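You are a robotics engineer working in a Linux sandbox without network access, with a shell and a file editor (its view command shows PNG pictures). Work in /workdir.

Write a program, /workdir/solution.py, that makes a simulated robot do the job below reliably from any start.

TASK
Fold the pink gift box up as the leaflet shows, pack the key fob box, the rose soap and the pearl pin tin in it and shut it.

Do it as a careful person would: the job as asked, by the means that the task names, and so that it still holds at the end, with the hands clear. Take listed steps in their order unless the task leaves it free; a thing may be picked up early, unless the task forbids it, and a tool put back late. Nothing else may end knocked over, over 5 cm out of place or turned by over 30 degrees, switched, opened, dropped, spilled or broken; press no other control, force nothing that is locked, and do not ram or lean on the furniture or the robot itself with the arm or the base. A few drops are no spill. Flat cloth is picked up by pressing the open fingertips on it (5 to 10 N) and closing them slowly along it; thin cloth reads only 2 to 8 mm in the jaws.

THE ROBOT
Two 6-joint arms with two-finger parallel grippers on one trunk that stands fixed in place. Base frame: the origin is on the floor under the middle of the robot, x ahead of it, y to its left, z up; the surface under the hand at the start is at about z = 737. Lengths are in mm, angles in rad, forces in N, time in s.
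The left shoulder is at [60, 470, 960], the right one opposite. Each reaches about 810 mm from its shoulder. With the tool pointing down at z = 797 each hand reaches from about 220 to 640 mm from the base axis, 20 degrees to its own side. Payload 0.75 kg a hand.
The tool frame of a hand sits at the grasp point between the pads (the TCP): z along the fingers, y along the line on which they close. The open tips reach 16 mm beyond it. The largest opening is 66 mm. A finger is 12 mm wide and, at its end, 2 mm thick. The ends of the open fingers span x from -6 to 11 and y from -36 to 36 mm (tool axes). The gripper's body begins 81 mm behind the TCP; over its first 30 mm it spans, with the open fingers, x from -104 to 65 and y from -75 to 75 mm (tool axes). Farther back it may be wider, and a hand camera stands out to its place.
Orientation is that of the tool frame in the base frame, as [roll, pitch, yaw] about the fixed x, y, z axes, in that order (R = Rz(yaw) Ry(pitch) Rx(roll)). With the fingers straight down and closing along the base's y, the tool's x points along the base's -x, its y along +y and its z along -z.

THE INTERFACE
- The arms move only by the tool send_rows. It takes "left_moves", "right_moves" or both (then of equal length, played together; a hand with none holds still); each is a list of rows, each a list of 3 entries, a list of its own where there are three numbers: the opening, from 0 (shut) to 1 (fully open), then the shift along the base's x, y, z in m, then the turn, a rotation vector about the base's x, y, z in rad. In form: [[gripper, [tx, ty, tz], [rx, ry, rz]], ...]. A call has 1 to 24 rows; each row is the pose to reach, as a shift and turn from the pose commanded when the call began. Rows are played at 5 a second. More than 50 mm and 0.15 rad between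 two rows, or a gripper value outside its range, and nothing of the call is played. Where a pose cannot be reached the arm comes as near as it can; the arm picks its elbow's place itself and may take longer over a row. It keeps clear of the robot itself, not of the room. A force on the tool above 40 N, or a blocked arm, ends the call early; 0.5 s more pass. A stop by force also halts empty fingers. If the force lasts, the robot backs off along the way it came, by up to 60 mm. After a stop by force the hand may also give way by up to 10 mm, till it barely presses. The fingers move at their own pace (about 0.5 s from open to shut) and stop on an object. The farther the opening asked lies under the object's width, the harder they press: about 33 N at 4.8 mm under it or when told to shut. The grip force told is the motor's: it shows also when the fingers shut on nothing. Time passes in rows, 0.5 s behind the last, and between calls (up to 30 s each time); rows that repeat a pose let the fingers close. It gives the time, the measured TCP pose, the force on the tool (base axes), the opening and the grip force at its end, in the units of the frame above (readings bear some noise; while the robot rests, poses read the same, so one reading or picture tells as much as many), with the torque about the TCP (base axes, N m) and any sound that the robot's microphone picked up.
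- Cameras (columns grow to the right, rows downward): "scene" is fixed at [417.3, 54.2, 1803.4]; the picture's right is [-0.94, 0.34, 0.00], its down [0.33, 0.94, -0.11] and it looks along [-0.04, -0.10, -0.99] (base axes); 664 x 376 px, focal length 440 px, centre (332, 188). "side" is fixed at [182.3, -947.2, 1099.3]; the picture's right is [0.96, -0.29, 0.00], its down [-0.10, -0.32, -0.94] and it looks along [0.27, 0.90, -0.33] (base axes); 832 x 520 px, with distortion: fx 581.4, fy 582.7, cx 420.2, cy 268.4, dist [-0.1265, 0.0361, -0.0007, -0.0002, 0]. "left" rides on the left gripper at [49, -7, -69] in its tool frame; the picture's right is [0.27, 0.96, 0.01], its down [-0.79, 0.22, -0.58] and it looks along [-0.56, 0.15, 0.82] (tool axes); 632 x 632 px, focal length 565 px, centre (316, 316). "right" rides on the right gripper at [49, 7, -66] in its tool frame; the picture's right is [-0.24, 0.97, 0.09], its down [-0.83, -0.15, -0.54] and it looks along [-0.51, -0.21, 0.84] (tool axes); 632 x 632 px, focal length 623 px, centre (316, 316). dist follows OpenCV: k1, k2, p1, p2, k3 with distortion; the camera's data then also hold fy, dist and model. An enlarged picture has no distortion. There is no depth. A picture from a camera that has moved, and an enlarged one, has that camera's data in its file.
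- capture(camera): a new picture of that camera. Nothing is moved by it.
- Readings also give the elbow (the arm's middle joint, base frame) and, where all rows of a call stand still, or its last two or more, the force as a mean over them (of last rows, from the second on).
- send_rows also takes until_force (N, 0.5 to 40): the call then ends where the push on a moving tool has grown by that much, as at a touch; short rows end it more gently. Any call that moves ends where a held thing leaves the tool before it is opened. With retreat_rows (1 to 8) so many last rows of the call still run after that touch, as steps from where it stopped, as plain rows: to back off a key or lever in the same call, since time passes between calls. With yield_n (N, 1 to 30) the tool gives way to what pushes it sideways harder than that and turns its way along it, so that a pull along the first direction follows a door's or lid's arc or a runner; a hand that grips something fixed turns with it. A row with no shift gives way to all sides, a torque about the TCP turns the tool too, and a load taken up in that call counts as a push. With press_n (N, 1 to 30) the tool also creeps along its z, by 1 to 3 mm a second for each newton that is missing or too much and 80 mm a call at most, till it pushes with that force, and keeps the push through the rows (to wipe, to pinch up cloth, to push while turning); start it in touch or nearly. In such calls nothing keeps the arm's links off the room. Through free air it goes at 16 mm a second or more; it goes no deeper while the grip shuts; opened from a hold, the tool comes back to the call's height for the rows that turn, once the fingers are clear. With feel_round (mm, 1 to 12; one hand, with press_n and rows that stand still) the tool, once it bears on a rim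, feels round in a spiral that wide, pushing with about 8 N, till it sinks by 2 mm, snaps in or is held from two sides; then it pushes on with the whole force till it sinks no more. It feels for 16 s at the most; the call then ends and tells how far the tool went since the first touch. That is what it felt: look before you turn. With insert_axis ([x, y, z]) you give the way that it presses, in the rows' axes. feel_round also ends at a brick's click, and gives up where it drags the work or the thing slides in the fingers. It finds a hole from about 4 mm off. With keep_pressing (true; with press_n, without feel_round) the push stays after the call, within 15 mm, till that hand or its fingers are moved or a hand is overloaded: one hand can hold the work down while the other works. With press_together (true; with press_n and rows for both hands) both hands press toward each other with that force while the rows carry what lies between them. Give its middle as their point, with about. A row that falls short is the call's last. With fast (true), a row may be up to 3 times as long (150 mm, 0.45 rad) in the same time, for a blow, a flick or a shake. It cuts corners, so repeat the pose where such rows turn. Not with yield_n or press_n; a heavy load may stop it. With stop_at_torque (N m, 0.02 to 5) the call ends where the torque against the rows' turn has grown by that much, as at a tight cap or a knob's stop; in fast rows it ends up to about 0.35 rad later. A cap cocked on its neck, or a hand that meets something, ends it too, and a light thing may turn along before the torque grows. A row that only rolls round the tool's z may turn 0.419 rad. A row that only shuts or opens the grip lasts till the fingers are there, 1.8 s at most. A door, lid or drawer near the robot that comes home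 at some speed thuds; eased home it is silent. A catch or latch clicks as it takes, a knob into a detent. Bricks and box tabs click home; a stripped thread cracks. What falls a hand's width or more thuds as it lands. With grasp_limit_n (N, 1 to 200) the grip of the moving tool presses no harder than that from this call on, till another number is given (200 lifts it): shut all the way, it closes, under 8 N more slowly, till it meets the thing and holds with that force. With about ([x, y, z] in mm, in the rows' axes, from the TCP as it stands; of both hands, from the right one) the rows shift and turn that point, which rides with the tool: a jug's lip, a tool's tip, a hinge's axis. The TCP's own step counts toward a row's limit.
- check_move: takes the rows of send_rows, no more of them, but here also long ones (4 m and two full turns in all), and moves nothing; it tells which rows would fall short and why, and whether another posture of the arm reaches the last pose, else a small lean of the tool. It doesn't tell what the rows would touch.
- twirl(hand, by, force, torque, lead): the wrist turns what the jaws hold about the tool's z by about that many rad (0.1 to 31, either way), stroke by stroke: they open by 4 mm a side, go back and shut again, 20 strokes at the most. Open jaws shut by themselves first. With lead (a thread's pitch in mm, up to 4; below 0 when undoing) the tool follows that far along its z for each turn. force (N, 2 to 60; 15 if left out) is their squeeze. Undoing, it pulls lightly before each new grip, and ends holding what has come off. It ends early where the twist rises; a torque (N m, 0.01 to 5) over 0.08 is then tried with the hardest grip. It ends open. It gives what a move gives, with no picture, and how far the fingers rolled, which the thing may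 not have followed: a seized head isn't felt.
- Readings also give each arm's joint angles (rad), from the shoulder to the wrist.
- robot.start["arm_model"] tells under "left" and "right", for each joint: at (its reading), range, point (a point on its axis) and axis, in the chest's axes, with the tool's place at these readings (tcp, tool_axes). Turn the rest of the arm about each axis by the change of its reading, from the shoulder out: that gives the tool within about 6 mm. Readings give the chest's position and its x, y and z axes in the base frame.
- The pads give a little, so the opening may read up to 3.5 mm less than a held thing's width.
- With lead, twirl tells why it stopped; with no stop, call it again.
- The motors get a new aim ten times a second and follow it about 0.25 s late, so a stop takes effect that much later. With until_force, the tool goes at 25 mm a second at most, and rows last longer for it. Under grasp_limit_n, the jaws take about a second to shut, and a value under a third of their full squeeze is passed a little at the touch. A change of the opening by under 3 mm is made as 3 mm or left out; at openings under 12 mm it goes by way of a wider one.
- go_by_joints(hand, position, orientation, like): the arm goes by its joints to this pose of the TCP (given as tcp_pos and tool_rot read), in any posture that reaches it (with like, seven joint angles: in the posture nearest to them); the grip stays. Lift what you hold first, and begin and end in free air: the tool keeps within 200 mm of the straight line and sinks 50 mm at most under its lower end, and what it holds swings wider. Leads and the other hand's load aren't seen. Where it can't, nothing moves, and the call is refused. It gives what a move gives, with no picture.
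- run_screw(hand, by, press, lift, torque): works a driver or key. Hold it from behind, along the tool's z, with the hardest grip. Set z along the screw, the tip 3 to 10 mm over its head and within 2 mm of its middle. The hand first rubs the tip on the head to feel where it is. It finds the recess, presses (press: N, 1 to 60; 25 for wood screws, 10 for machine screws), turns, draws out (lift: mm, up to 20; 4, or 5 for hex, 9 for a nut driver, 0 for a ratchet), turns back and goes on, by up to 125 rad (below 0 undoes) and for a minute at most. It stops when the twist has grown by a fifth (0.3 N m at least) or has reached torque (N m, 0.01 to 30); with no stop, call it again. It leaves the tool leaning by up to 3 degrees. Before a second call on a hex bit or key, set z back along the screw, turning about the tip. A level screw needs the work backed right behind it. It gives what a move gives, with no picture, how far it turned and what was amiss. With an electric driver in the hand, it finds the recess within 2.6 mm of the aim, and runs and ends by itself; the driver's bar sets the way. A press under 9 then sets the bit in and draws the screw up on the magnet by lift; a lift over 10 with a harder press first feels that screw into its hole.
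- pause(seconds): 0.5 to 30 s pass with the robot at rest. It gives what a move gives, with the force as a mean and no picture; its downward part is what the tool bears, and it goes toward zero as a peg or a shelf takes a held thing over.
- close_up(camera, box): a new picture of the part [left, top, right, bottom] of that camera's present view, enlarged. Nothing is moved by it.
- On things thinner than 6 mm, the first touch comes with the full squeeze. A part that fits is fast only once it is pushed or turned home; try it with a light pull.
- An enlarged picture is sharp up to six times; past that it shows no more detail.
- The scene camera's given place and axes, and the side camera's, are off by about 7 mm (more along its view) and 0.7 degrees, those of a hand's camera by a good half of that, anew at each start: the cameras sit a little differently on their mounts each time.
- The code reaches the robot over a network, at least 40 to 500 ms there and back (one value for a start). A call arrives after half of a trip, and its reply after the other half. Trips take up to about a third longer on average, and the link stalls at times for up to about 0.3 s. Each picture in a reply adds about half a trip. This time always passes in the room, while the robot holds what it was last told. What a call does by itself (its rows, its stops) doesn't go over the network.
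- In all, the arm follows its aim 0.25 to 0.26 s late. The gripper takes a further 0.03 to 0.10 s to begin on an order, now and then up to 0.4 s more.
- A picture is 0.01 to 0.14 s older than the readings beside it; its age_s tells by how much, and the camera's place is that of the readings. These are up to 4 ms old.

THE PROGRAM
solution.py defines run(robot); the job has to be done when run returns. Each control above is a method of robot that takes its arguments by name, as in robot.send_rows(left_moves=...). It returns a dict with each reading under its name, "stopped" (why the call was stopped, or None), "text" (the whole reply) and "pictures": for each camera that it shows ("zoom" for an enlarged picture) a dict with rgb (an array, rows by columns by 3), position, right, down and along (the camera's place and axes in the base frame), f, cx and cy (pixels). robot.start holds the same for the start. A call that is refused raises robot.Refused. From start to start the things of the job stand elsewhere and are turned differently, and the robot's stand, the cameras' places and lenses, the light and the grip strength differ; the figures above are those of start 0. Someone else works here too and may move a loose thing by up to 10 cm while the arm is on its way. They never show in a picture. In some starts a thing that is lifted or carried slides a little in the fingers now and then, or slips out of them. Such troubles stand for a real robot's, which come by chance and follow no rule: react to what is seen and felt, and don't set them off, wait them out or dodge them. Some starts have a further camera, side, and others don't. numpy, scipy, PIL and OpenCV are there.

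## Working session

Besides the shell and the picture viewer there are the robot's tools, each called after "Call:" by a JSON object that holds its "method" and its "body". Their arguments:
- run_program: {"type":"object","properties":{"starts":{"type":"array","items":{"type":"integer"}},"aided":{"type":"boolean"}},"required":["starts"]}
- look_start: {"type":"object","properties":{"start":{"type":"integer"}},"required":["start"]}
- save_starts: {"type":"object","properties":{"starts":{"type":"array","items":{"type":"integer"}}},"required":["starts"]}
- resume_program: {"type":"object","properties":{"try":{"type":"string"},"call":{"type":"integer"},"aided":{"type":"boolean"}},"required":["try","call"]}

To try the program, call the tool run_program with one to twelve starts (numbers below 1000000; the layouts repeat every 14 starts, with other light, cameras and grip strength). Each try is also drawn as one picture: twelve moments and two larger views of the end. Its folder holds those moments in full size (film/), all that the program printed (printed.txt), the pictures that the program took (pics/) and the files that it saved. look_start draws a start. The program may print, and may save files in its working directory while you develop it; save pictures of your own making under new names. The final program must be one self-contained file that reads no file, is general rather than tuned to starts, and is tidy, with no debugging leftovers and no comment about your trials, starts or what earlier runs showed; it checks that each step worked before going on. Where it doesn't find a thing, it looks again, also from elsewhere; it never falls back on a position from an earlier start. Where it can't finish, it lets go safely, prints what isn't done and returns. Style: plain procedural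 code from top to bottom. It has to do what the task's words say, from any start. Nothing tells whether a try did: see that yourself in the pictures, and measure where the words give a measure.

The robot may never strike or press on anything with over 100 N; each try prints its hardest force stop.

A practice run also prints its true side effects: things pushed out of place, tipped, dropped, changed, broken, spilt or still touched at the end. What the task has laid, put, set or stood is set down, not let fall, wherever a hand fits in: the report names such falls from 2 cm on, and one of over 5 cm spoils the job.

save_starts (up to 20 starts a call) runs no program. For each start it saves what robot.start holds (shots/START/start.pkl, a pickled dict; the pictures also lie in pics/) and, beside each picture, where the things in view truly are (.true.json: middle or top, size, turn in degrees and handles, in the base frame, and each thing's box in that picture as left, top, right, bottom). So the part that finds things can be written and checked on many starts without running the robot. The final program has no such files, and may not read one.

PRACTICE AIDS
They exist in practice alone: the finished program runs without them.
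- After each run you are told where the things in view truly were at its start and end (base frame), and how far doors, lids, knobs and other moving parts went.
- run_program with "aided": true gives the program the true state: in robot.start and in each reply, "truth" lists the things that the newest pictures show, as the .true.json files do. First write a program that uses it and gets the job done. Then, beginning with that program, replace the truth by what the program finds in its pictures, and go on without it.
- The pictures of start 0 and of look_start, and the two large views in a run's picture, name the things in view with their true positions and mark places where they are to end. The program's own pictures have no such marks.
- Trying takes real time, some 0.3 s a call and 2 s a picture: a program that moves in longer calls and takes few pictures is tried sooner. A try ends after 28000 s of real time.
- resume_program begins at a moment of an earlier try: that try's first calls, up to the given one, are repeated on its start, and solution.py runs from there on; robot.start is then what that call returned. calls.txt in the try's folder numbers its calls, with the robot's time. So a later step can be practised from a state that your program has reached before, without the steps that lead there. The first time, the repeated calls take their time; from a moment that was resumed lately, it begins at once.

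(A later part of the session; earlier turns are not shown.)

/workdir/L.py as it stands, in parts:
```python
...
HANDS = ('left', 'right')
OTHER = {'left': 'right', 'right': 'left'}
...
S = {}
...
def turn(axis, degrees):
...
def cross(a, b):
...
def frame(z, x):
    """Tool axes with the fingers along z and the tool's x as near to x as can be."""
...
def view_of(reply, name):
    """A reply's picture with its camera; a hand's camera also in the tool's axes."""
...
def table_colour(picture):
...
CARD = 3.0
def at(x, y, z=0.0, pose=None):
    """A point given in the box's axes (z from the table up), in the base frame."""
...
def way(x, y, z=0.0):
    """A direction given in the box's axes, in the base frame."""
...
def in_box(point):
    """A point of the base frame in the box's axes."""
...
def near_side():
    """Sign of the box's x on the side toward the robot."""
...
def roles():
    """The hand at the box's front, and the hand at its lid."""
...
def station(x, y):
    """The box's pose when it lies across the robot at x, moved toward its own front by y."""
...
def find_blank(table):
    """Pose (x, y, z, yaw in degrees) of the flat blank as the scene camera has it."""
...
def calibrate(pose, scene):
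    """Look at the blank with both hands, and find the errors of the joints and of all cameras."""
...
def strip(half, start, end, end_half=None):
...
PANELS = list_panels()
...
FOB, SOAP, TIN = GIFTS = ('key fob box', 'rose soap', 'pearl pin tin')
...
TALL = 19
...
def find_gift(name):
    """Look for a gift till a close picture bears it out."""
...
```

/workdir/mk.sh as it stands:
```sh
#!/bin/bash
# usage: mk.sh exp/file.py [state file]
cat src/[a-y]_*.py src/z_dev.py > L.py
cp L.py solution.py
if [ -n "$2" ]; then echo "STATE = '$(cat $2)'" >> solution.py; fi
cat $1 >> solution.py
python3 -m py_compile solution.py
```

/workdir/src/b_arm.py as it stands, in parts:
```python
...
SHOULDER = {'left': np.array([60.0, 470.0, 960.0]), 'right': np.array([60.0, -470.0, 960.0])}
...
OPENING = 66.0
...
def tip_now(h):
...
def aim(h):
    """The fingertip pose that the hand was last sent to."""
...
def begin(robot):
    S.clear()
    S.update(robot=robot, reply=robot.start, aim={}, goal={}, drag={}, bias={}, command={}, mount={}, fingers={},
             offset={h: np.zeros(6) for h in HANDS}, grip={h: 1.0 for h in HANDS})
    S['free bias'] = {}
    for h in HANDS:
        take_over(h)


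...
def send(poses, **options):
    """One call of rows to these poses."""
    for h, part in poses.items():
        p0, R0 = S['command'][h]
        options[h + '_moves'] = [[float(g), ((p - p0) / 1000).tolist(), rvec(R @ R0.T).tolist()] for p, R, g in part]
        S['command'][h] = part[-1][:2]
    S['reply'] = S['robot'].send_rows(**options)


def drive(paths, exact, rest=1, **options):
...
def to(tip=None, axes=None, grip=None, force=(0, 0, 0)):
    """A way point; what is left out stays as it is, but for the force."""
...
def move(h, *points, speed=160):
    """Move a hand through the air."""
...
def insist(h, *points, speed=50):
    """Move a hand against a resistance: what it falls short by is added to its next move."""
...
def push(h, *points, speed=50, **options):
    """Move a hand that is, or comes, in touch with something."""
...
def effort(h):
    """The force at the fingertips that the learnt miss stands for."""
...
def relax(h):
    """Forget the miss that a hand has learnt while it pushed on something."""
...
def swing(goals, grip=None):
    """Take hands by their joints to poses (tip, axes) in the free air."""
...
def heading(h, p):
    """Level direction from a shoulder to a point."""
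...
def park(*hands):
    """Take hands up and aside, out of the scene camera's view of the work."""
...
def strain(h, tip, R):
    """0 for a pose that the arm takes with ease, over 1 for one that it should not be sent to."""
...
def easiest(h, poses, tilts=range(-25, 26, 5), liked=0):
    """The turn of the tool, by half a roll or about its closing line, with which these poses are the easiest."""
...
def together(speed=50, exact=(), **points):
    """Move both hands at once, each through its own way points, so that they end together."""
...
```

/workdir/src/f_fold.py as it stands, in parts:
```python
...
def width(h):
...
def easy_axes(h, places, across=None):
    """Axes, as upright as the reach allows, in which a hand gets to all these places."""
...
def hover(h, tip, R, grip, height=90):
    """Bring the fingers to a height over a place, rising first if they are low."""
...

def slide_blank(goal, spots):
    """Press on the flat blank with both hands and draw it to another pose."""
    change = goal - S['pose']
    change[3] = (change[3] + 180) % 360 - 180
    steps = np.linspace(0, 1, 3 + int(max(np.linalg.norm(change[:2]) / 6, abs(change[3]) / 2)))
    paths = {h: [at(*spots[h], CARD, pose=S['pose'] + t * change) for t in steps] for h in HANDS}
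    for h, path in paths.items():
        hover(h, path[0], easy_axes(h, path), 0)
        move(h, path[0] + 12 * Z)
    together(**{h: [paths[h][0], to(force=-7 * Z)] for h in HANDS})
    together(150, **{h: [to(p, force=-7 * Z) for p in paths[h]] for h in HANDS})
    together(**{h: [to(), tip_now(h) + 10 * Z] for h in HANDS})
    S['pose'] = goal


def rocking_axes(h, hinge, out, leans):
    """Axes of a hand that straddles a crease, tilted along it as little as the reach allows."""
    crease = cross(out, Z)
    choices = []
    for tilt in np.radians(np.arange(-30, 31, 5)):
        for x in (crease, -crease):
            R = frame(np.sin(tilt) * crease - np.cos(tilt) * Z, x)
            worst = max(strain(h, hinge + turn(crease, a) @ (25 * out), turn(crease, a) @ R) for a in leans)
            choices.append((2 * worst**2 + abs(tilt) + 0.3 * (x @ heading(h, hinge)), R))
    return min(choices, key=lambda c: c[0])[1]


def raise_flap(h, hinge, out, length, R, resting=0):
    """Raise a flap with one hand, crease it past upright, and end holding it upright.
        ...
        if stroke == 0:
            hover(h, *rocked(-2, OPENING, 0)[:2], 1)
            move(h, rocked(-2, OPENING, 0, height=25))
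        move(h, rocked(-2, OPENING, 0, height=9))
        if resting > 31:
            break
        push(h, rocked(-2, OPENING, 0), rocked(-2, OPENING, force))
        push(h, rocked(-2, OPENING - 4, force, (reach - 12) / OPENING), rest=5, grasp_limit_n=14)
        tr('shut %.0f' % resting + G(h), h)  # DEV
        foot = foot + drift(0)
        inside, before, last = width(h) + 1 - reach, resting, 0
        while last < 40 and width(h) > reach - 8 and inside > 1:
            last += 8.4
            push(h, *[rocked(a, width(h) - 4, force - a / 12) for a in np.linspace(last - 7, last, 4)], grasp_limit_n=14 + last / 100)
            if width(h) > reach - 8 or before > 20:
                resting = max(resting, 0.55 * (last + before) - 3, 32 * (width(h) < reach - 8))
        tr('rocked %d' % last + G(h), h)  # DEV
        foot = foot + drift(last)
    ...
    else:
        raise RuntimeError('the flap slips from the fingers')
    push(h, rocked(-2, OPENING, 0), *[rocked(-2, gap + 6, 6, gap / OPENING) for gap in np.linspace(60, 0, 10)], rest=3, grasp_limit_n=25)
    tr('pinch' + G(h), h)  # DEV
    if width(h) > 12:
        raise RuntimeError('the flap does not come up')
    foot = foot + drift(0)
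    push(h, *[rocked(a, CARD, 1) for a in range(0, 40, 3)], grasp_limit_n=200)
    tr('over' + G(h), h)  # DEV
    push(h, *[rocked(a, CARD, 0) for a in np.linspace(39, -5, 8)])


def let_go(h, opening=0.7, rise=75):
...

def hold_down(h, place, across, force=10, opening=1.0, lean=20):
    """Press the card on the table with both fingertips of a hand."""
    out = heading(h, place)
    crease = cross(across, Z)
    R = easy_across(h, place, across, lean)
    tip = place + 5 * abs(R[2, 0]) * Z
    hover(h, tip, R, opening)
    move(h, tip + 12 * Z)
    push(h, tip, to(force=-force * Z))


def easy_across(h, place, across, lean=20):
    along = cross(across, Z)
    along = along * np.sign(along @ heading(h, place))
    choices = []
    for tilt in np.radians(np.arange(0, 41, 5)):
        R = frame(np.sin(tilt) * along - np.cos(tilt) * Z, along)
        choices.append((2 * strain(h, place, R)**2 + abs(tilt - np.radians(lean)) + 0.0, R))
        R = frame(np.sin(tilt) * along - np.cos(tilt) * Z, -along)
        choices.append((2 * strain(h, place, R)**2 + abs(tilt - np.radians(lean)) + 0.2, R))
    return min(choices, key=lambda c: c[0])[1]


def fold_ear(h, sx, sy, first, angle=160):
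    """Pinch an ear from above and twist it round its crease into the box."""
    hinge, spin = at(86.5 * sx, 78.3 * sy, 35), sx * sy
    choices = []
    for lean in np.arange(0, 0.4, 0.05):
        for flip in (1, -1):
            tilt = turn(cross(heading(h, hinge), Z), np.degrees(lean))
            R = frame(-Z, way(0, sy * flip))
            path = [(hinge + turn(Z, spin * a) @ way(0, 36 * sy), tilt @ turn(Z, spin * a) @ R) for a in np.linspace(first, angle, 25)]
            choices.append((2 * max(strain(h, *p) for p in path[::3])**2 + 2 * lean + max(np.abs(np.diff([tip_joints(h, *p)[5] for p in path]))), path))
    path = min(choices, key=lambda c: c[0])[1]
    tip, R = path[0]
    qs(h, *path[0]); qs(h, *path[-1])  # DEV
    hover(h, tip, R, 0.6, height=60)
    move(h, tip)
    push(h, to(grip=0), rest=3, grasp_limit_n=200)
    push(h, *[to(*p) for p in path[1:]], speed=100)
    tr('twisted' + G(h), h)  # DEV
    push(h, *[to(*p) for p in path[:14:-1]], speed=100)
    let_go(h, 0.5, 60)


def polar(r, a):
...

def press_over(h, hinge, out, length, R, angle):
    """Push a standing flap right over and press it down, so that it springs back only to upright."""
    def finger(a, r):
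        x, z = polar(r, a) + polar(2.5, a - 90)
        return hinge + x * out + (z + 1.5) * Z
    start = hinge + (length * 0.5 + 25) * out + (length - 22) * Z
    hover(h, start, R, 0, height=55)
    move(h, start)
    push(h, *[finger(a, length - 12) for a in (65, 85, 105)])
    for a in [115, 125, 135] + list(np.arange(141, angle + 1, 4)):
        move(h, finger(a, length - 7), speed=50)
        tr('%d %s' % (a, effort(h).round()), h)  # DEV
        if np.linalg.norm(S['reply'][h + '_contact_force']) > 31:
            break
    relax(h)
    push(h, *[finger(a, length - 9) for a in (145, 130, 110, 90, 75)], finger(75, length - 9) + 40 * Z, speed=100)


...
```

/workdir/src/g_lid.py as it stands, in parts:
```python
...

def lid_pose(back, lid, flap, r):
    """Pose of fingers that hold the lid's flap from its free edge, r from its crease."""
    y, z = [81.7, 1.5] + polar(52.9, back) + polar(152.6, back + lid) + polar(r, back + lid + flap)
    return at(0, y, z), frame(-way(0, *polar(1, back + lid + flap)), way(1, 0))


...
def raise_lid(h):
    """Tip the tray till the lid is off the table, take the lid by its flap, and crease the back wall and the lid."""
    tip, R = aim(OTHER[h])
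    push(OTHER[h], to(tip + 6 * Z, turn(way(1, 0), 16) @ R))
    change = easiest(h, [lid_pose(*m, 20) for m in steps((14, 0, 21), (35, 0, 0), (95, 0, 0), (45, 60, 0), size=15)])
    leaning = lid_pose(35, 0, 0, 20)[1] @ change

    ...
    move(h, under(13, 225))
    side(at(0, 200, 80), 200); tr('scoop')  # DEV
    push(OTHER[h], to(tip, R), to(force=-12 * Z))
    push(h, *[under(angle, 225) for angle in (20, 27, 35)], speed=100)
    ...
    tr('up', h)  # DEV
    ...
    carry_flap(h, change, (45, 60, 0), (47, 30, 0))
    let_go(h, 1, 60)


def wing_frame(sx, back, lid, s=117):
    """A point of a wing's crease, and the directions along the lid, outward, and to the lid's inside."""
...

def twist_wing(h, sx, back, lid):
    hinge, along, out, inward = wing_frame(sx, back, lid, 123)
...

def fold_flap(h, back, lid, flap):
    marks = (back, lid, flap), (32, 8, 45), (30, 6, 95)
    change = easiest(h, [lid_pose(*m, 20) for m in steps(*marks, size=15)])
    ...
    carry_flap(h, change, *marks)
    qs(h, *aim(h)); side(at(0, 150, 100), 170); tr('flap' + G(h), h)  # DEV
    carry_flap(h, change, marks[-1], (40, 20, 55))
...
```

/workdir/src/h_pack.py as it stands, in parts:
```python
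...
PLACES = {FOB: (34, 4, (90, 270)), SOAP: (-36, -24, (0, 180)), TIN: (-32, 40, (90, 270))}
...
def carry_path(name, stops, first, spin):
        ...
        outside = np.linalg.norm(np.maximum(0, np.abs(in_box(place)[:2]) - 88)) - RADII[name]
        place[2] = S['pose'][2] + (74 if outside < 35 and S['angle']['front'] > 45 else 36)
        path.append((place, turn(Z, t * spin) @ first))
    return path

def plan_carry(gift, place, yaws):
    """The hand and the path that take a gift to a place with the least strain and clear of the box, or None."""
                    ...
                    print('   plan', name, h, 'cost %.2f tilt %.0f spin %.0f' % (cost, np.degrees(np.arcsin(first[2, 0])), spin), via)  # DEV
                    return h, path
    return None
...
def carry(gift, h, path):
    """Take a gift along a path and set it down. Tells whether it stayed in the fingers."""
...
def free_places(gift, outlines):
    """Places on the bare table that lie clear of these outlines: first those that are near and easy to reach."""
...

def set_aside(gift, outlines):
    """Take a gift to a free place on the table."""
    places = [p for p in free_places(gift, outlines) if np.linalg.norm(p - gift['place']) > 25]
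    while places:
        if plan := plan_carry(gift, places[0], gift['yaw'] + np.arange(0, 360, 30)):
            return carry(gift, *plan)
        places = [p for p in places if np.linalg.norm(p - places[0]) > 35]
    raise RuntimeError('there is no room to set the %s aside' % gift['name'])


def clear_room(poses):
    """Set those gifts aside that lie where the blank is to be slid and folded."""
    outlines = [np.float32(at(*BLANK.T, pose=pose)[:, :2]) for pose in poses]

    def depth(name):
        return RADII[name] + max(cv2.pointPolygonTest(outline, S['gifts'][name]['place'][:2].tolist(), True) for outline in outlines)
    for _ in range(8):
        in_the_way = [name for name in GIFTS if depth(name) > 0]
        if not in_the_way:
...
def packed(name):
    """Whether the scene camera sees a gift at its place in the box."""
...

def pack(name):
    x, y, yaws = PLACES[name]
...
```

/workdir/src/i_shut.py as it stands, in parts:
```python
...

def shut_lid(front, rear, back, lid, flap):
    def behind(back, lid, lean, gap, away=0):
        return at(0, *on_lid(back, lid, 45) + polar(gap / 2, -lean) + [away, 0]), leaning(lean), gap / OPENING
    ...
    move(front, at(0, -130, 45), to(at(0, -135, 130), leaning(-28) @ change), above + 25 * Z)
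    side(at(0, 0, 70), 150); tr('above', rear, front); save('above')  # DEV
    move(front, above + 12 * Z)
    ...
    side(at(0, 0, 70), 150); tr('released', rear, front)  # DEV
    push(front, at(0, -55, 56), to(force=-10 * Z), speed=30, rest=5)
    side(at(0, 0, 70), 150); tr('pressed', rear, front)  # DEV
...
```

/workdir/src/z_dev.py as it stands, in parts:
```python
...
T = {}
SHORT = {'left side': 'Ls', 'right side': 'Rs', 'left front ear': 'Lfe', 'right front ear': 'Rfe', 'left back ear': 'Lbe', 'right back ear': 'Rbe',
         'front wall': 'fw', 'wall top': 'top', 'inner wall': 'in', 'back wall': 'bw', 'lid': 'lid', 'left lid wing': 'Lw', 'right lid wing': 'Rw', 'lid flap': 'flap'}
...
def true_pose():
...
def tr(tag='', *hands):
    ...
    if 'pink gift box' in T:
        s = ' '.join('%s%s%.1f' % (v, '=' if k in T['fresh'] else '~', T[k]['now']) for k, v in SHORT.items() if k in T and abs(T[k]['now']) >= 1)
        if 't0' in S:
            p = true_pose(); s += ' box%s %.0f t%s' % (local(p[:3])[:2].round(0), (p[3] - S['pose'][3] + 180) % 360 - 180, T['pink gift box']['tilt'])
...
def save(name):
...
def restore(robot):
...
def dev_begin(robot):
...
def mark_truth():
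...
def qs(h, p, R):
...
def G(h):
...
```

```bash
cd /workdir && python3 - <<'E'
s=open('src/h_pack.py').read()
a=s.index('def set_aside'); b=s.index('def clear_room')
s=s[:a]+'''def set_aside(gift, outlines):
    """Take a gift to a free place on the table; one that no hand can grip is drawn nearer by its top."""
    places = free = [p for p in free_places(gift, outlines) if np.linalg.norm(p - gift['place']) > 25]
    if not free:
        raise RuntimeError('there is no room to set the %s aside' % gift['name'])
    while places:
        if plan := plan_carry(gift, places[0], gift['yaw'] + np.arange(0, 360, 30)):
            return carry(gift, *plan[1:])
        places = [p for p in places if np.linalg.norm(p - places[0]) > 35]
    h = min(HANDS, key=lambda h: np.linalg.norm(gift['place'] - SHOULDER[h]))
    step = min(free, key=lambda p: np.linalg.norm(p - gift['place'] + 90 * heading(h, p))) - gift['place']
    hold_down(h, gift['place'] + TALL * Z, cross(Z, heading(h, gift['place'])), 4, 0.25)
    push(h, to(aim(h)[0] + step * min(1, 110 / np.linalg.norm(step)), force=-4 * Z))
    let_go(h, 0.25)
    park(h)


'''+s[b:]
s=s.replace("                    return h, path","                    return cost, h, path")
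a=s.index('def pack(name)')
s=s[:a]+'''def plan_packing(name):
    x, y, yaws = PLACES[name]
    return plan_carry(S['gifts'][name], at(x * near_side(), y), S['pose'][3] + np.array(yaws))


def packing_station():
    """Where the box should stand for the hands that will bring the gifts."""
    here, choices = S['pose'], []
    for y in (25, 0, -30):
        S['pose'] = station(360, y)
        choices.append((sum((plan_packing(name) or [4])[0] for name in GIFTS), S['pose']))
    S['pose'] = here
    return min(choices, key=lambda c: c[0])[1]


def pack(name):
    for _ in range(7):
        look()
        gift = find_gift(name)
        plan = plan_packing(name)
        if not plan:
            set_aside(gift, [at(*np.transpose(strip(150, -150, 260)))])
        elif carry(gift, *plan[1:]) and packed(name):
            return
    raise RuntimeError('the %s could not be put in the box' % name)

'''
open('src/h_pack.py','w').write(s)

s=open('src/f_fold.py').read()
a=s.index('def slide_blank'); b=s.index('def rocking_axes')
s=s[:a]+'''def poses_to(goal):
    """The box's poses on the straight way to another one."""
    change = goal - S['pose']
    return [S['pose'] + t * change for t in np.linspace(0, 1, 3 + int(max(np.linalg.norm(change[:2]) / 6, abs(change[3]) / 2)))]


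def slide_blank(goal):
    """Press on the flat blank with both hands and draw it to another pose."""
    for _ in range(5):
        if np.linalg.norm((goal - S['pose']) * [1, 0.6, 0, 2.5]) < 9:
            return
        clear_room(poses_to(goal) + [station(365, 0)])
        before = S['pose']
        paths = {h: [at(0, y, CARD, pose=pose) for pose in poses_to(goal)] for h, y in zip(roles(), (-160, 180))}
        for h, path in paths.items():
            hover(h, path[0], easy_axes(h, path), 0)
            move(h, path[0] + 14 * Z)
        look()
        if np.linalg.norm(S['pose'] - before) < 12:
            together(**{h: [paths[h][0], to(force=-7 * Z)] for h in HANDS})
            together(150, **{h: [to(p, force=-7 * Z) for p in paths[h]] for h in HANDS})
        together(100, **{h: [to(), tip_now(h) + 10 * Z, tip_now(h) + 70 * Z] for h in HANDS})
        park(*HANDS)
        look()
    raise RuntimeError('the flat box does not slide to where both hands reach it')


def draw_to(h, goal):
    """Slide the box to another pose with the hand that holds it, or holds it down."""
    tip, R, force = S['goal'][h]
    spot = in_box(tip)
    push(h, *[to(at(*spot, pose=pose), turn(Z, pose[3] - S['pose'][3]) @ R, force) for pose in poses_to(goal)], speed=100)
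    S['pose'] = goal


'''+s[b:]
a=s.index('def hold_down'); b=s.index('def fold_ear')
s=s[:a]+'''def easy_across(h, place, across, lean=20):
    """Axes of fingers that close along a level line, and lean about it, if they can, by so many degrees."""
    along = cross(across, Z)
    along = along * np.sign(along @ heading(h, place))
    choices = []
    for tilt in np.radians(np.arange(0, 41, 5)):
        for x, dislike in ((along, 0), (-along, 0.2)):
            R = frame(np.sin(tilt) * along - np.cos(tilt) * Z, x)
            choices.append((2 * strain(h, place, R)**2 + abs(tilt - np.radians(lean)) + dislike, R))
    return min(choices, key=lambda c: c[0])[1]


def hold_down(h, place, across, force, opening, lean=20):
    """Press on a place with both fingertips of a hand."""
    R = easy_across(h, place, across, lean)
    tip = place + 5 * abs(R[2, 0]) * Z
    hover(h, tip, R, opening)
    move(h, tip + 12 * Z)
    push(h, tip, to(force=-force * Z))


'''+s[b:]
s=s.replace('''    qs(h, *path[0]); qs(h, *path[-1])  # DEV
''','')
a=s.index('def press_over')
s=s[:a]+'''def press_over(h, sx, angle):
    """Push a standing side right over and press it down, so that it springs back only to upright."""
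    hinge, out = at(86.5 * sx, 25, CARD / 2), way(sx, 0)
    now = min(S['angle']['side', sx], 85)

    def finger(a, r, behind=2.5):
        return hinge + (polar(r, a) + polar(behind, a - 90)) @ [out, Z]
    start = hinge + (polar(53, now)[0] + 25) * out + polar(36, now)[1] * Z
    hover(h, start, easy_across(h, hinge, out, 15), 0, height=55)
    move(h, start)
    push(h, *[finger(a, 41) for a in np.linspace(now, 105, 3)])
    for a in [115, 125, 135, *range(141, 178, 4)]:
        insist(h, finger(a, 46))
        reached = np.degrees(np.arctan2((tip_now(h) - hinge)[2], (tip_now(h) - hinge) @ out))
        if reached > angle or np.linalg.norm(S['reply'][h + '_contact_force']) > 32:
            break
    tr('pressed %d %.0f' % (a, reached), h)  # DEV
    relax(h)
    push(h, *[finger(a, 44) for a in (145, 130, 110, 90, 75)], finger(75, 44) + 40 * Z, speed=100)


SIDES = [('side', 1), ('side', -1)]
EARS = [('ear', sx, sy) for sy in (-1, 1) for sx in (1, -1)]


def lift_sides():
    """Crease the sides that still lie flat."""
    front, rear = roles()
    for sx, x, y in ((near_side(), 392, 30), (-near_side(), 365, 45)):
        if S['angle']['side', sx] < 45:
            hold_down(front, at(0, -115, CARD), way(1, 0), 9, 1)
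            if abs(S['pose'][0] - x) > 8:
                draw_to(front, station(x, -20))
            look()
            hinge, out = at(86.5 * sx, y), way(sx, 0)
            raise_flap(rear, hinge, out, 53, rocking_axes(rear, hinge, out, (-3, 20, 45)), S['angle']['side', sx])
            S['angle']['side', sx] = 62
            let_go(rear)
            let_go(front, 1)
            park(*HANDS)
            look(*SIDES)


def square_sides():
    """Press the sides that lean outward further over."""
    front, rear = roles()
    hold_down(front, at(0, -115, CARD), way(1, 0), 14, 1)
    look()
    for side in SIDES:
        if S['angle'][side] < 87:
            S['pressed'][side] = S['pressed'].get(side, 144.5) + 5
            press_over(rear, side[1], S['pressed'][side])
            S['angle'].update({side: 90, ('ear', side[1], 1): -25, ('ear', side[1], -1): -25})
    let_go(front, 1)


def fold_ears():
    """Twist the ears that do not yet stand across the tray."""
    for h, sy, y in zip(roles(), (-1, 1), (130, -120)):
        ears = [ear for ear in EARS if ear[2] == sy and S['angle'][ear] < 78]
        if ears:
            hold_down(OTHER[h], at(0, y, CARD), way(1, 0), 9, 1)
            if np.linalg.norm((S['pose'] - station(365, -5)) * [1, 1, 0, 2]) > 12:
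                draw_to(OTHER[h], station(365, -5))
            look()
            for ear in ears:
                S['pressed'][ear] = S['pressed'].get(ear, 152) + 10
                fold_ear(h, ear[1], sy, S['angle'][ear], min(S['pressed'][ear], 175))
                S['angle'][ear] = 85
            let_go(OTHER[h], 1)
            park(*HANDS)
            look(*SIDES, *EARS)


def roll_front(h):
    """Raise the front wall by its creased inner wall, roll that over the ears, and end pinching both walls."""
    out = way(0, -1)
    crease = cross(out, Z)

    def on_wall(wall, r):
        return [-81.6, 1.5] + polar(r, 180 - wall)

    def between(outer, inner=None):
        gap = polar(46, 52) if inner is None else np.subtract(inner, outer)
        return to(at(0, *outer + gap / 2), turn(crease, -np.degrees(np.arctan2(gap[1], gap[0]))) @ R, np.linalg.norm(gap) / OPENING)
    if S['angle']['front'] < 14:
        R = rocking_axes(h, at(0, -141.2), out, (-3, 20, 42))
        raise_flap(h, at(0, -141.2), out, 51.3, R, S['angle']['inner'])
        push(h, *[to(at(0, *on_wall(a, 57) + [0, 4]), turn(crease, a / 5) @ R) for a in range(0, 65, 8)], rest=4)
        tr('lifted', h)  # DEV
        S['angle'].update(front=21, top=15, inner=50)
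        push(h, to(grip=0.6), to(), at(0, -125, 115), speed=120)
        park(h)
        look('front', 'inner')
    R = rocking_axes(h, at(0, -81.6, 30), out, (-52, -25, 5))
    hover(h, *between((-185, 90))[:3], height=0)
    move(h, between((-170, 22)))
    push(h, *[between(on_wall(wall, 42) - polar(2, 90 - wall)) for wall in (25, 37, 50, 65, 78, 89)])
    for outer, inner in (((-89, 42), (-51, 70)), ((-95, 48), (-50, 61)), ((-95, 46), (-50, 53)), ((-93, 40), (-52, 45)),
                         ((-91, 36), (-53, 41)), ((-90, 33), (-55, 37)), ((-89, 30), (-57, 33)), ((-88, 27), (-60, 29)),
                         ((-86, 22), (-66, 23))):
        insist(h, between(outer, inner))
        if effort(h)[2] < -24:
            tr('jam' + G(h) + str(effort(h)), h)  # DEV
            raise RuntimeError('the inner wall does not go down between the sides')
    tr('rolled' + G(h) + str(effort(h)), h)  # DEV
    relax(h)
    push(h, between((-78.4, 20), (-78.3, 20)), rest=4)
    push(h, to(force=-6 * Z), rest=4)
    S['angle'].update(front=90, top=81, inner=99)
    tr('pinched' + G(h), h)  # DEV
    if not 4 < width(h) < 13:
        raise RuntimeError('the fingers do not hold the double wall')


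def click_tabs(front, rear):
    """Press on the fold of the pinched front wall till its tabs click into their slots."""
    near = near_side()
    top = at(70 * near, in_box(tip_now(front))[1] + 2.5, 59)
    swing({rear: (top + way(10 * near, 60, 40), frame(way(-0.35 * near, -0.5, -1), way(0, -1)))}, 0)
    move(rear, top + 20 * Z)
    move(rear, top + 6 * Z)
    push(front, to(grip=0), rest=4, grasp_limit_n=7)
    for depth in [3] + 11 * [5]:
        if not S['clicks'] and np.linalg.norm(S['reply'][rear + '_contact_force']) < 36:
            insist(rear, top - depth * Z)
        if not S['clicks'] and S['reply'][rear + '_contact_force'][2] > 18:
            push(rear, to(), rest=10)
    tr('click %d' % S['clicks'] + G(front), rear)  # DEV
    relax(rear)
    push(rear, top + way(10 * near, 40, 50))
    push(front, to(grip=0, force=-8 * Z), rest=3, grasp_limit_n=200)
    park(rear)
    if not S['clicks']:
        raise RuntimeError('the tabs do not click')


def lock_front():
    """Make the double front wall. The front hand goes on holding it."""
    front, rear = roles()
    hold_down(rear, at(0, 110, CARD), way(1, 0), 10, 1, 30)
    if np.linalg.norm((S['pose'] - station(365, -8)) * [1, 1, 0, 2]) > 10:
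        draw_to(rear, station(365, -8))
    look()
    S['clicks'] = 0
    roll_front(front)
    let_go(rear, 1)
    click_tabs(front, rear)

'''
s=s.replace("        tr('shut %.0f' % resting + G(h), h)  # DEV\n","").replace("    tr('over' + G(h), h)  # DEV\n","")
open('src/f_fold.py','w').write(s)

s=open('src/b_arm.py').read()
s=s.replace('''    S['free bias'] = {}
''','''    S.update({'free bias': {}}, scene=np.zeros(6), whole=view_of(robot.start, 'scene'), table={}, gifts={}, pressed={},
             clicks=0, angle=dict.fromkeys(PANELS, 0.0))
''').replace('''    S['reply'] = S['robot'].send_rows(**options)
''','''    S['reply'] = S['robot'].send_rows(**options)
    S['clicks'] += S['reply']['text'].count('click')
''')
open('src/b_arm.py','w').write(s)

s=open('src/g_lid.py').read()
a=s.index('def twist_wing'); b=s.index('def fold_flap')
s=s[:a]+'''def twist_wing(h, sx):
    """Pinch a wing from the lid's free end and twist it right over to the lid's inside."""
    hinge, along, out, inward = wing_frame(sx, S['angle']['back'], S['angle']['lid'], 123)
    spokes = [polar(1, a) @ [out, inward] for a in np.linspace(max(0, S['angle']['wing', sx]), 170, 22)]
    poses = [(hinge + 33 * spoke, frame(-along, spoke)) for spoke in spokes]
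    change = easiest(h, poses[::3], (-20, -15, -10), -20)
    path = [to(p, R @ change) for p, R in poses]
    hover(h, path[0][0] + 35 * along, path[0][1], 1, height=40)
    move(h, path[0][0] + 35 * along)
    move(h, path[0])
    push(h, to(grip=0), rest=3)
    push(h, *path[1:], speed=100, rest=10)
    tr('twisted' + G(h), h)  # DEV
    push(h, *path[:10:-1], speed=100)
    push(h, to(grip=0.4), to(), to(), aim(h)[0] + 30 * along + 5 * out, aim(h)[0] + 30 * along + 50 * out, speed=100)
    move(h, aim(h)[0] + 90 * Z)
    S['angle']['wing', sx] = 90


'''+s[b:]
s=s.replace('''def fold_flap(h, back, lid, flap):
    marks = (back, lid, flap), (32, 8, 45), (30, 6, 95)''','''def fold_flap(h):
    """Pinch the lid's flap and crease it."""
    marks = [S['angle'][name] for name in LID], (32, 8, 45), (30, 6, 95)''')
s=s.replace("    qs(h, *aim(h)); side(at(0, 150, 100), 170); tr('flap' + G(h), h)  # DEV","    tr('flap' + G(h), h)  # DEV").replace("    side(at(0, 200, 80), 200); tr('scoop')  # DEV\n","")
s=s.replace("def lid_pose","LID = ['back', 'lid', 'flap']\nWINGS = [('wing', 1), ('wing', -1)]\n\n\ndef lid_pose")
s=s.replace("    let_go(h, 1, 60)\n","    let_go(h, 1, 60)\n    S['angle'].update(back=42, lid=29)\n")
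s+='''    S['angle'].update(back=35, lid=25, flap=49)


def crease_lid():
    """While the front hand holds the tray, raise the back wall and the lid, and crease the wings and the flap."""
    front, rear = roles()

    def hold_at(goal):
        push(front, to())
        draw_to(front, goal)
        push(front, to(force=-12 * Z))
        look()
    look()
    hold_at(station(360, 40))
    for _ in range(3):
        if S['angle']['back'] + S['angle']['lid'] < 45:
            raise_lid(rear)
            park(rear)
            look('back', 'lid')
    hold_at(station(352, -18))
    for wing in 3 * WINGS:
        if S['angle'][wing] < 72:
            twist_wing(rear, wing[1])
            park(rear)
            look('back', 'lid', wing)
    for _ in range(3):
        if S['angle']['flap'] < 30:
            fold_flap(rear)
            park(rear)
            look(*LID)
    hold_at(packing_station())
    let_go(front, 0.5)
    park(front)

'''
open('src/g_lid.py','w').write(s)

import re
s=open('src/i_shut.py').read()
s=s.replace("def shut_lid(front, rear, back, lid, flap):\n",'''def shut_lid():
    """One hand swings the lid over the tray, the other folds its flap in behind the front wall."""
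    front, rear = roles()
    back, lid, flap = [S['angle'][name] for name in LID]

''')
s=re.sub(r"side\(at\([^)]*\), \d+\); ","",s).replace("; save('above')","")
s=re.sub(r".*qs\(.*\n","",s)
s=s.replace("push(front, at(0, -55, 56), to(force=-10 * Z), speed=30, rest=5)","for z in (75, 62, 57, 56, 56):\n        insist(front, at(0, -55, z), speed=40)\n    relax(front)")
s+='''    S['angle'].update(back=90, lid=90, flap=90)

'''
open('src/i_shut.py','w').write(s.replace("]})\n\n    S['angle']","]})\n    S['angle']"))
E
cat > exp/m1.py <<'E'

def stages():
    def repeat(job, panels, done):
        for _ in range(3):
            if done(): return
            job(); park(*HANDS); look(*panels)
        if not done(): raise RuntimeError('not done')
    A = lambda: S['angle']
    def s_cal():
        park(*HANDS)
        S['pose'], view = find_blank(737)
        S['table']['scene'] = table_colour(view['rgb'])
        calibrate(S['pose'], view)
        x, f, n = S.pop('debug'); print(n, np.abs(f).max()); mark_truth()
    def s_slide():
        for name in (SOAP, TIN, FOB): find_gift(name)
        look()
        slide_blank(station(392, np.clip(S['pose'][1] * near_side(), -30, -10)))
    def s_shut():
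        look(*LID); shut_lid(); park(*HANDS); S['robot'].pause(seconds=3); look('back', 'lid')
    return [('cal', s_cal), ('slid', s_slide),
            ('lifted', lambda: repeat(lift_sides, SIDES, lambda: min(A()[s] for s in SIDES) >= 45)),
            ('sides', lambda: repeat(square_sides, SIDES + EARS, lambda: min(A()[s] for s in SIDES) >= 87)),
            ('ears', lambda: repeat(fold_ears, SIDES + EARS, lambda: min(A()[s] for s in EARS) >= 78)),
            ('front', lock_front), ('lid', crease_lid), ('packed', lambda: [pack(n) for n in GIFTS]), ('shut', s_shut)]


def run(robot):
    import traceback
    if 'STATE' in globals(): restore(robot)
    else: dev_begin(robot); S['done'] = []
    try:
        for name, job in stages():
            if name not in S['done']:
                job(); S['done'].append(name); save(name)
                if name == globals().get('LAST'): break
    except Exception:
        tr('FAILED', *HANDS); print(traceback.format_exc()[-700:]); top(r=250)
        if 'sidecam' in S: side(r=200)
    print('END', S['done'][-1:]); print('\n'.join('.' * 60))
E
python3 - <<'E'
s=open('/workdir/src/z_dev.py').read()
s+='''

KEYS = {'right side': ('side', 1), 'left side': ('side', -1), 'right front ear': ('ear', 1, -1), 'left front ear': ('ear', -1, -1), 'right back ear': ('ear', 1, 1), 'left back ear': ('ear', -1, 1), 'front wall': 'front', 'wall top': 'top', 'inner wall': 'inner', 'back wall': 'back', 'lid': 'lid', 'lid flap': 'flap', 'right lid wing': ('wing', 1), 'left lid wing': ('wing', -1)}
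plain_look = look


def look(*panels):
    before = S['pose']
    try:
        plain_look(*panels)
    finally:
        s = '[%d] LOOK %s moved %s' % (S['robot'].n, np.delete(S['pose'], 2).round(), np.delete(S['pose'] - before, 2).round())
        if 't0' in S:
            e = S['pose'] - true_pose(); e[3] = (e[3] + 180) % 360 - 180; s += ' err %s' % np.delete(e, 2).round()
        for k, v in KEYS.items():
            if v in panels: s += ' %s %.0f' % (SHORT[k], S['angle'][v]) + ('(%s%.0f)' % ('' if k in T['fresh'] else '~', T[k]['now']) if k in T else '')
        print(re.sub(r'\\.(?=[ \\]])', '', s))
'''
s=s.replace("""        s = ' '.join('%s%s%.1f' % (v, '=' if k in T['fresh'] else '~', T[k]['now']) for k, v in SHORT.items() if k in T and abs(T[k]['now']) >= 1)
""","""        told = T.setdefault('told', {})
        news = [k for k in SHORT if k in T and abs(T[k]['now'] - told.get(k, 0)) >= 2]
        s = ' '.join('%s=%.0f' % (SHORT[k], T[k]['now']) for k in news); told.update({k: T[k]['now'] for k in news})
""")
open('/workdir/src/z_dev.py','w').write(s)
E
./mk.sh exp/m1.py
```

```text
(no output)
```

Call:
{"method": "run_program", "body": {"starts": [4,0], "aided": true}}

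```text
start 4: the simulator could not run this start; take another

start 0: the simulator could not run this start; take another
```

```bash
cd /workdir && ls -t runs | head -4; for d in $(ls -t runs | head -2); do ls runs/$d; head -c 1500 runs/$d/printed.txt; tail -3 runs/$d/calls.txt; done; df -h /workdir | tail -1; free -m
```

```text
068_start0
068_start4
066_start4
065_start4
pics
printed.txt
solution.py
pics
printed.txt
solution.py
/dev/vda        252G  2.3G   79G   3% /
               total        used        free      shared  buff/cache   available
Mem:            3984         288        3597          13         320        3696
Swap:              0           0           0tail: cannot open 'runs/068_start0/calls.txt' for reading: No such file or directory
tail: cannot open 'runs/068_start4/calls.txt' for reading: No such file or directory
```

Call:
{"method": "run_program", "body": {"starts": [18], "aided": true}}

```text
start 18: the program ran to its end; ended at 165 s after 87 calls; force stops 0; side effects: order box front is still touched; picture: runs/069_start18/film.png
truly, at the start (base frame, mm): pink gift box middle [395.0, -13.0, 735.0], turned -179.0 degrees; key fob box middle [404.0, 385.0, 743.0], turned 174.0 degrees; pink gift box inside top [395.0, -15.0, 737.0], turned -179.0 degrees; rose soap middle [523.0, 276.0, 743.0], turned -164.0 degrees; pearl pin tin middle [252.0, 241.0, 743.0], turned 58.0 degrees; pink gift box right side middle [282.0, -16.0, 735.0], turned to -0.0 degrees (shut 90.0, open 0.0); pink gift box inner wall middle [391.0, 154.0, 735.0], turned to -0.0 degrees (shut 90.0, open 0.0); pink gift box right back ear middle [284.0, -123.0, 735.0], turned to 0.0 degrees (shut 90.0, open 0.0); pink gift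 box right front ear middle [280.0, 92.0, 735.0], turned to -0.0 degrees (shut 90.0, open 0.0); pink gift box back wall middle [397.0, -121.0, 735.0], turned to -0.0 degrees (shut 90.0, open 0.0); pink gift box wall top middle [392.0, 125.0, 735.0], turned to -0.0 degrees (shut 90.0, open 0.0); pink gift box front wall middle [393.0, 95.0, 735.0], turned to -0.0 degrees (shut 90.0, open 0.0); pink gift box right lid wing middle [297.0, -230.0, 735.0], turned to 0.0 degrees (shut 90.0, open 0.0); pink gift box left side middle [508.0, -11.0, 735.0], turned to -0.0 degrees (shut 90.0, open 0.0); pink gift box lid middle [399.0, -224.0, 735.0], turned to 0.0 degrees (shut 90.0, open 0.0); pink gift box left back ear middle [510.0, -118.0, 735.0], turned to 0.0 degrees (shut 90.0, open 0.0)
truly, at the end (base frame, mm): pink gift box middle [397.0, -12.0, 735.0], turned -179.0 degrees; key fob box middle [404.0, 385.0, 743.0], turned 174.0 degrees; pink gift box inside top [397.0, -13.0, 737.0], turned -179.0 degrees; rose soap middle [523.0, 276.0, 743.0], turned -164.0 degrees; pearl pin tin middle [252.0, 241.0, 743.0], turned 58.0 degrees; pink gift box front wall middle [394.0, 97.0, 735.0], turned to 0.0 degrees (shut 90.0, open 0.0); pink gift box wall top middle [393.0, 126.0, 735.0], turned to 0.2 degrees (shut 90.0, open 0.0); pink gift box inner wall middle [393.0, 156.0, 735.0], turned to -0.0 degrees (shut 90.0, open 0.0); pink gift box right front ear middle [295.0, 93.0, 758.0], turned to -0.0 degrees (shut 90.0, open 0.0); pink gift box left front ear middle [507.0, 99.0, 735.0], turned to 0.1 degrees (shut 90.0, open 0.0); pink gift box right side middle [298.0, -14.0, 759.0], turned to 61.2 degrees (shut 90.0, open 0.0); pink gift box left side middle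 [510.0, -9.0, 735.0], turned to 0.0 degrees (shut 90.0, open 0.0); pink gift box back wall middle [400.0, -120.0, 735.0], turned to -0.1 degrees (shut 90.0, open 0.0); pink gift box right back ear middle [300.0, -122.0, 758.0], turned to 0.0 degrees (shut 90.0, open 0.0); pink gift box left back ear middle [513.0, -116.0, 735.0], turned to 0.0 degrees (shut 90.0, open 0.0); pink gift box lid middle [402.0, -223.0, 735.0], turned to 0.1 degrees (shut 90.0, open 0.0)
truly, parts that move: pink gift box right side turns from 90 (shut) to 0 (open) degrees: -0 at the start, -0 to 115.6 on the way, 61.2 at the end; pink gift box inner wall turns from 90 (shut) to 0 (open) degrees: -0 at the start, -0 to -0 on the way, -0 at the end; pink gift box right back ear turns from 90 (shut) to 0 (open) degrees: 0 at the start, 0 to 0 on the way, 0 at the end; pink gift box right front ear turns from 90 (shut) to 0 (open) degrees: -0 at the start, -0 to -0 on the way, -0 at the end; pink gift box back wall turns from 90 (shut) to 0 (open) degrees: -0 at the start, -0.2 to -0 on the way, -0.1 at the end; pink gift box wall top turns from 90 (shut) to 0 (open) degrees: -0 at the start, -0 to 0.2 on the way, 0.2 at the end; pink gift box front wall turns from 90 (shut) to 0 (open) degrees: -0 at the start, -0 to -0 on the way, 0 at the end; pink gift box right lid wing turns from 90 (shut) to 0 (open) degrees: 0 at the start, 0 to 0 on the way, 0 at the end
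{'left': (5, 2), 'right': (5, 2)} 1.848060710608479
pose [393.6 -15.6 734.9 180.8] true [ 395.  -13.  735. -179.] [734.0, 737.0]
SAVED cal call 32
   rose soap score 1.15 at [524. 273.] fit [3. 2.]
   pearl pin tin score 0.97 at [251. 241.] fit [-2. -2.]
   key fob box score 0.64 at [406. 383.] fit [-3. -1.]
[39] LOOK [394 -15 181] moved [ 0  0 -0] err [ 0  0 -0]
SAVED slid call 39
[44] LOOK [394 -16 181] moved [-0 -1  0] err [-0 -0  0]
[53] rocked 25 40.8/0 Rs=6 box[-0. -0.] -0 t0 | r [99.  28.3 14.3] e[-5.3 -1.7 -1.6] F[ 2.  3. 16.]
[62] rocked 42 49.8/12 Rs=50 box[-1. -1.] -0 t0 | r [102.7  28.7  22.6] e[ 7.7 -1.3  2.8] F[11. 15. 29.]
[71] rocked 42 42.8/12 Rs=70 box[-1. -2.] -0 t0 | r [99.4 28.9 20.9] e[ 2.3 -1.1  3.2] F[ 8. 11. 24.]
[74] pinch 1.8/29 Rs=88 box[-1. -2.] -0 t0 | r [84.8 28.2  5.5] e[13.3 -1.8  1.3] F[12. 12. 19.]
[81] LOOK [396 -14 181] moved [2 2 0] err [0 1 0] Rs 63(~61) Ls 2(~0)
[85] FAILED Rs=61 box[0. 1.] -0 t0 | l [   0.7 -115.6    3.9] e[-28.1  -6.2  -0.3] F[-3.  4. 11.] | r [113.9 608.5 316.8] e[-2.1  4.3  1.7] F[-4.  2.  1.]
~~~~^^^^^^^^^^^^^^^^^^^^^^^^^^^^^^^^^^^^^^^^^^^^^^^^^^^^^^^^^^^^^^^^^^^^^^^^^^^^^^^^^^^^^^^^^^^^^^^^^^^^^^^^^^^^^^^^^^
  File "solution.py", line 234, in push
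    drive({h: line(h, points, speed)}, [], **options)
    ~~~~~^^^^^^^^^^^^^^^^^^^^^^^^^^^^^^^^^^^^^^^^^^^^
  File "solution.py", line 182, in drive
    send({h: poses[h][done:done + 20] for h in poses}, **options)
    ~~~~^^^^^^^^^^^^^^^^^^^^^^^^^^^^^^^^^^^^^^^^^^^^^^^^^^^^^^^^^
  File "solution.py", line 170, in send
    options[h + '_moves'] = [[float(g), ((p - p0) / 1000).tolist(), rvec(R @ R0.T).tolist()] for p, R, g in part]
                              ~~~~~^^^
TypeError: only length-1 arrays can be converted to Python scalars

END ['slid']
.
.
.
.
.
.
.
.
.
.
.
.
.
.
.
.
.
.
.
.
.
.
.
.
.
.
.
.
.
.
.
.
.
.
.
.
.
.
.
.
.
.
.
.
.
.
.
.
.
.
.
.
.
.
.
.
.
.
.
.
```

```bash
cd /workdir && sed -i "s/ @ R, force) for pose/ @ R, force=force) for pose/" src/f_fold.py && sed -i "s/print('\\\\n'.join('.' \* 60))/print('-' * 1600)/; s/print(traceback.format_exc()\[-700:\])/print([(f.name, f.lineno) for f in traceback.extract_tb(e.__traceback__)][2:], repr(e))/; s/except Exception:/except Exception as e:/" exp/m1.py && ./mk.sh exp/m1.py && cat > log.sh <<'E'
#!/bin/bash
# log.sh RUN_startS [from-pattern] [cols]
sed -n "/${2:-.}/,\$p" runs/$1/printed.txt | grep -v '^-----' | sed -E 's/ +/ /g; s/\[ /[/g; s/\.([] ])/\1/g; s/-0([] ])/0\1/g; s/ box\[0 0\] 0 t0//; s/ t0//' | cut -c1-${3:-200}
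E
chmod +x log.sh; tail -4 exp/m1.py
```

```text
    except Exception as e:
        tr('FAILED', *HANDS); print([(f.name, f.lineno) for f in traceback.extract_tb(e.__traceback__)][2:], repr(e)); top(r=250)
        if 'sidecam' in S: side(r=200)
    print('END', S['done'][-1:]); print('-' * 1600)
```

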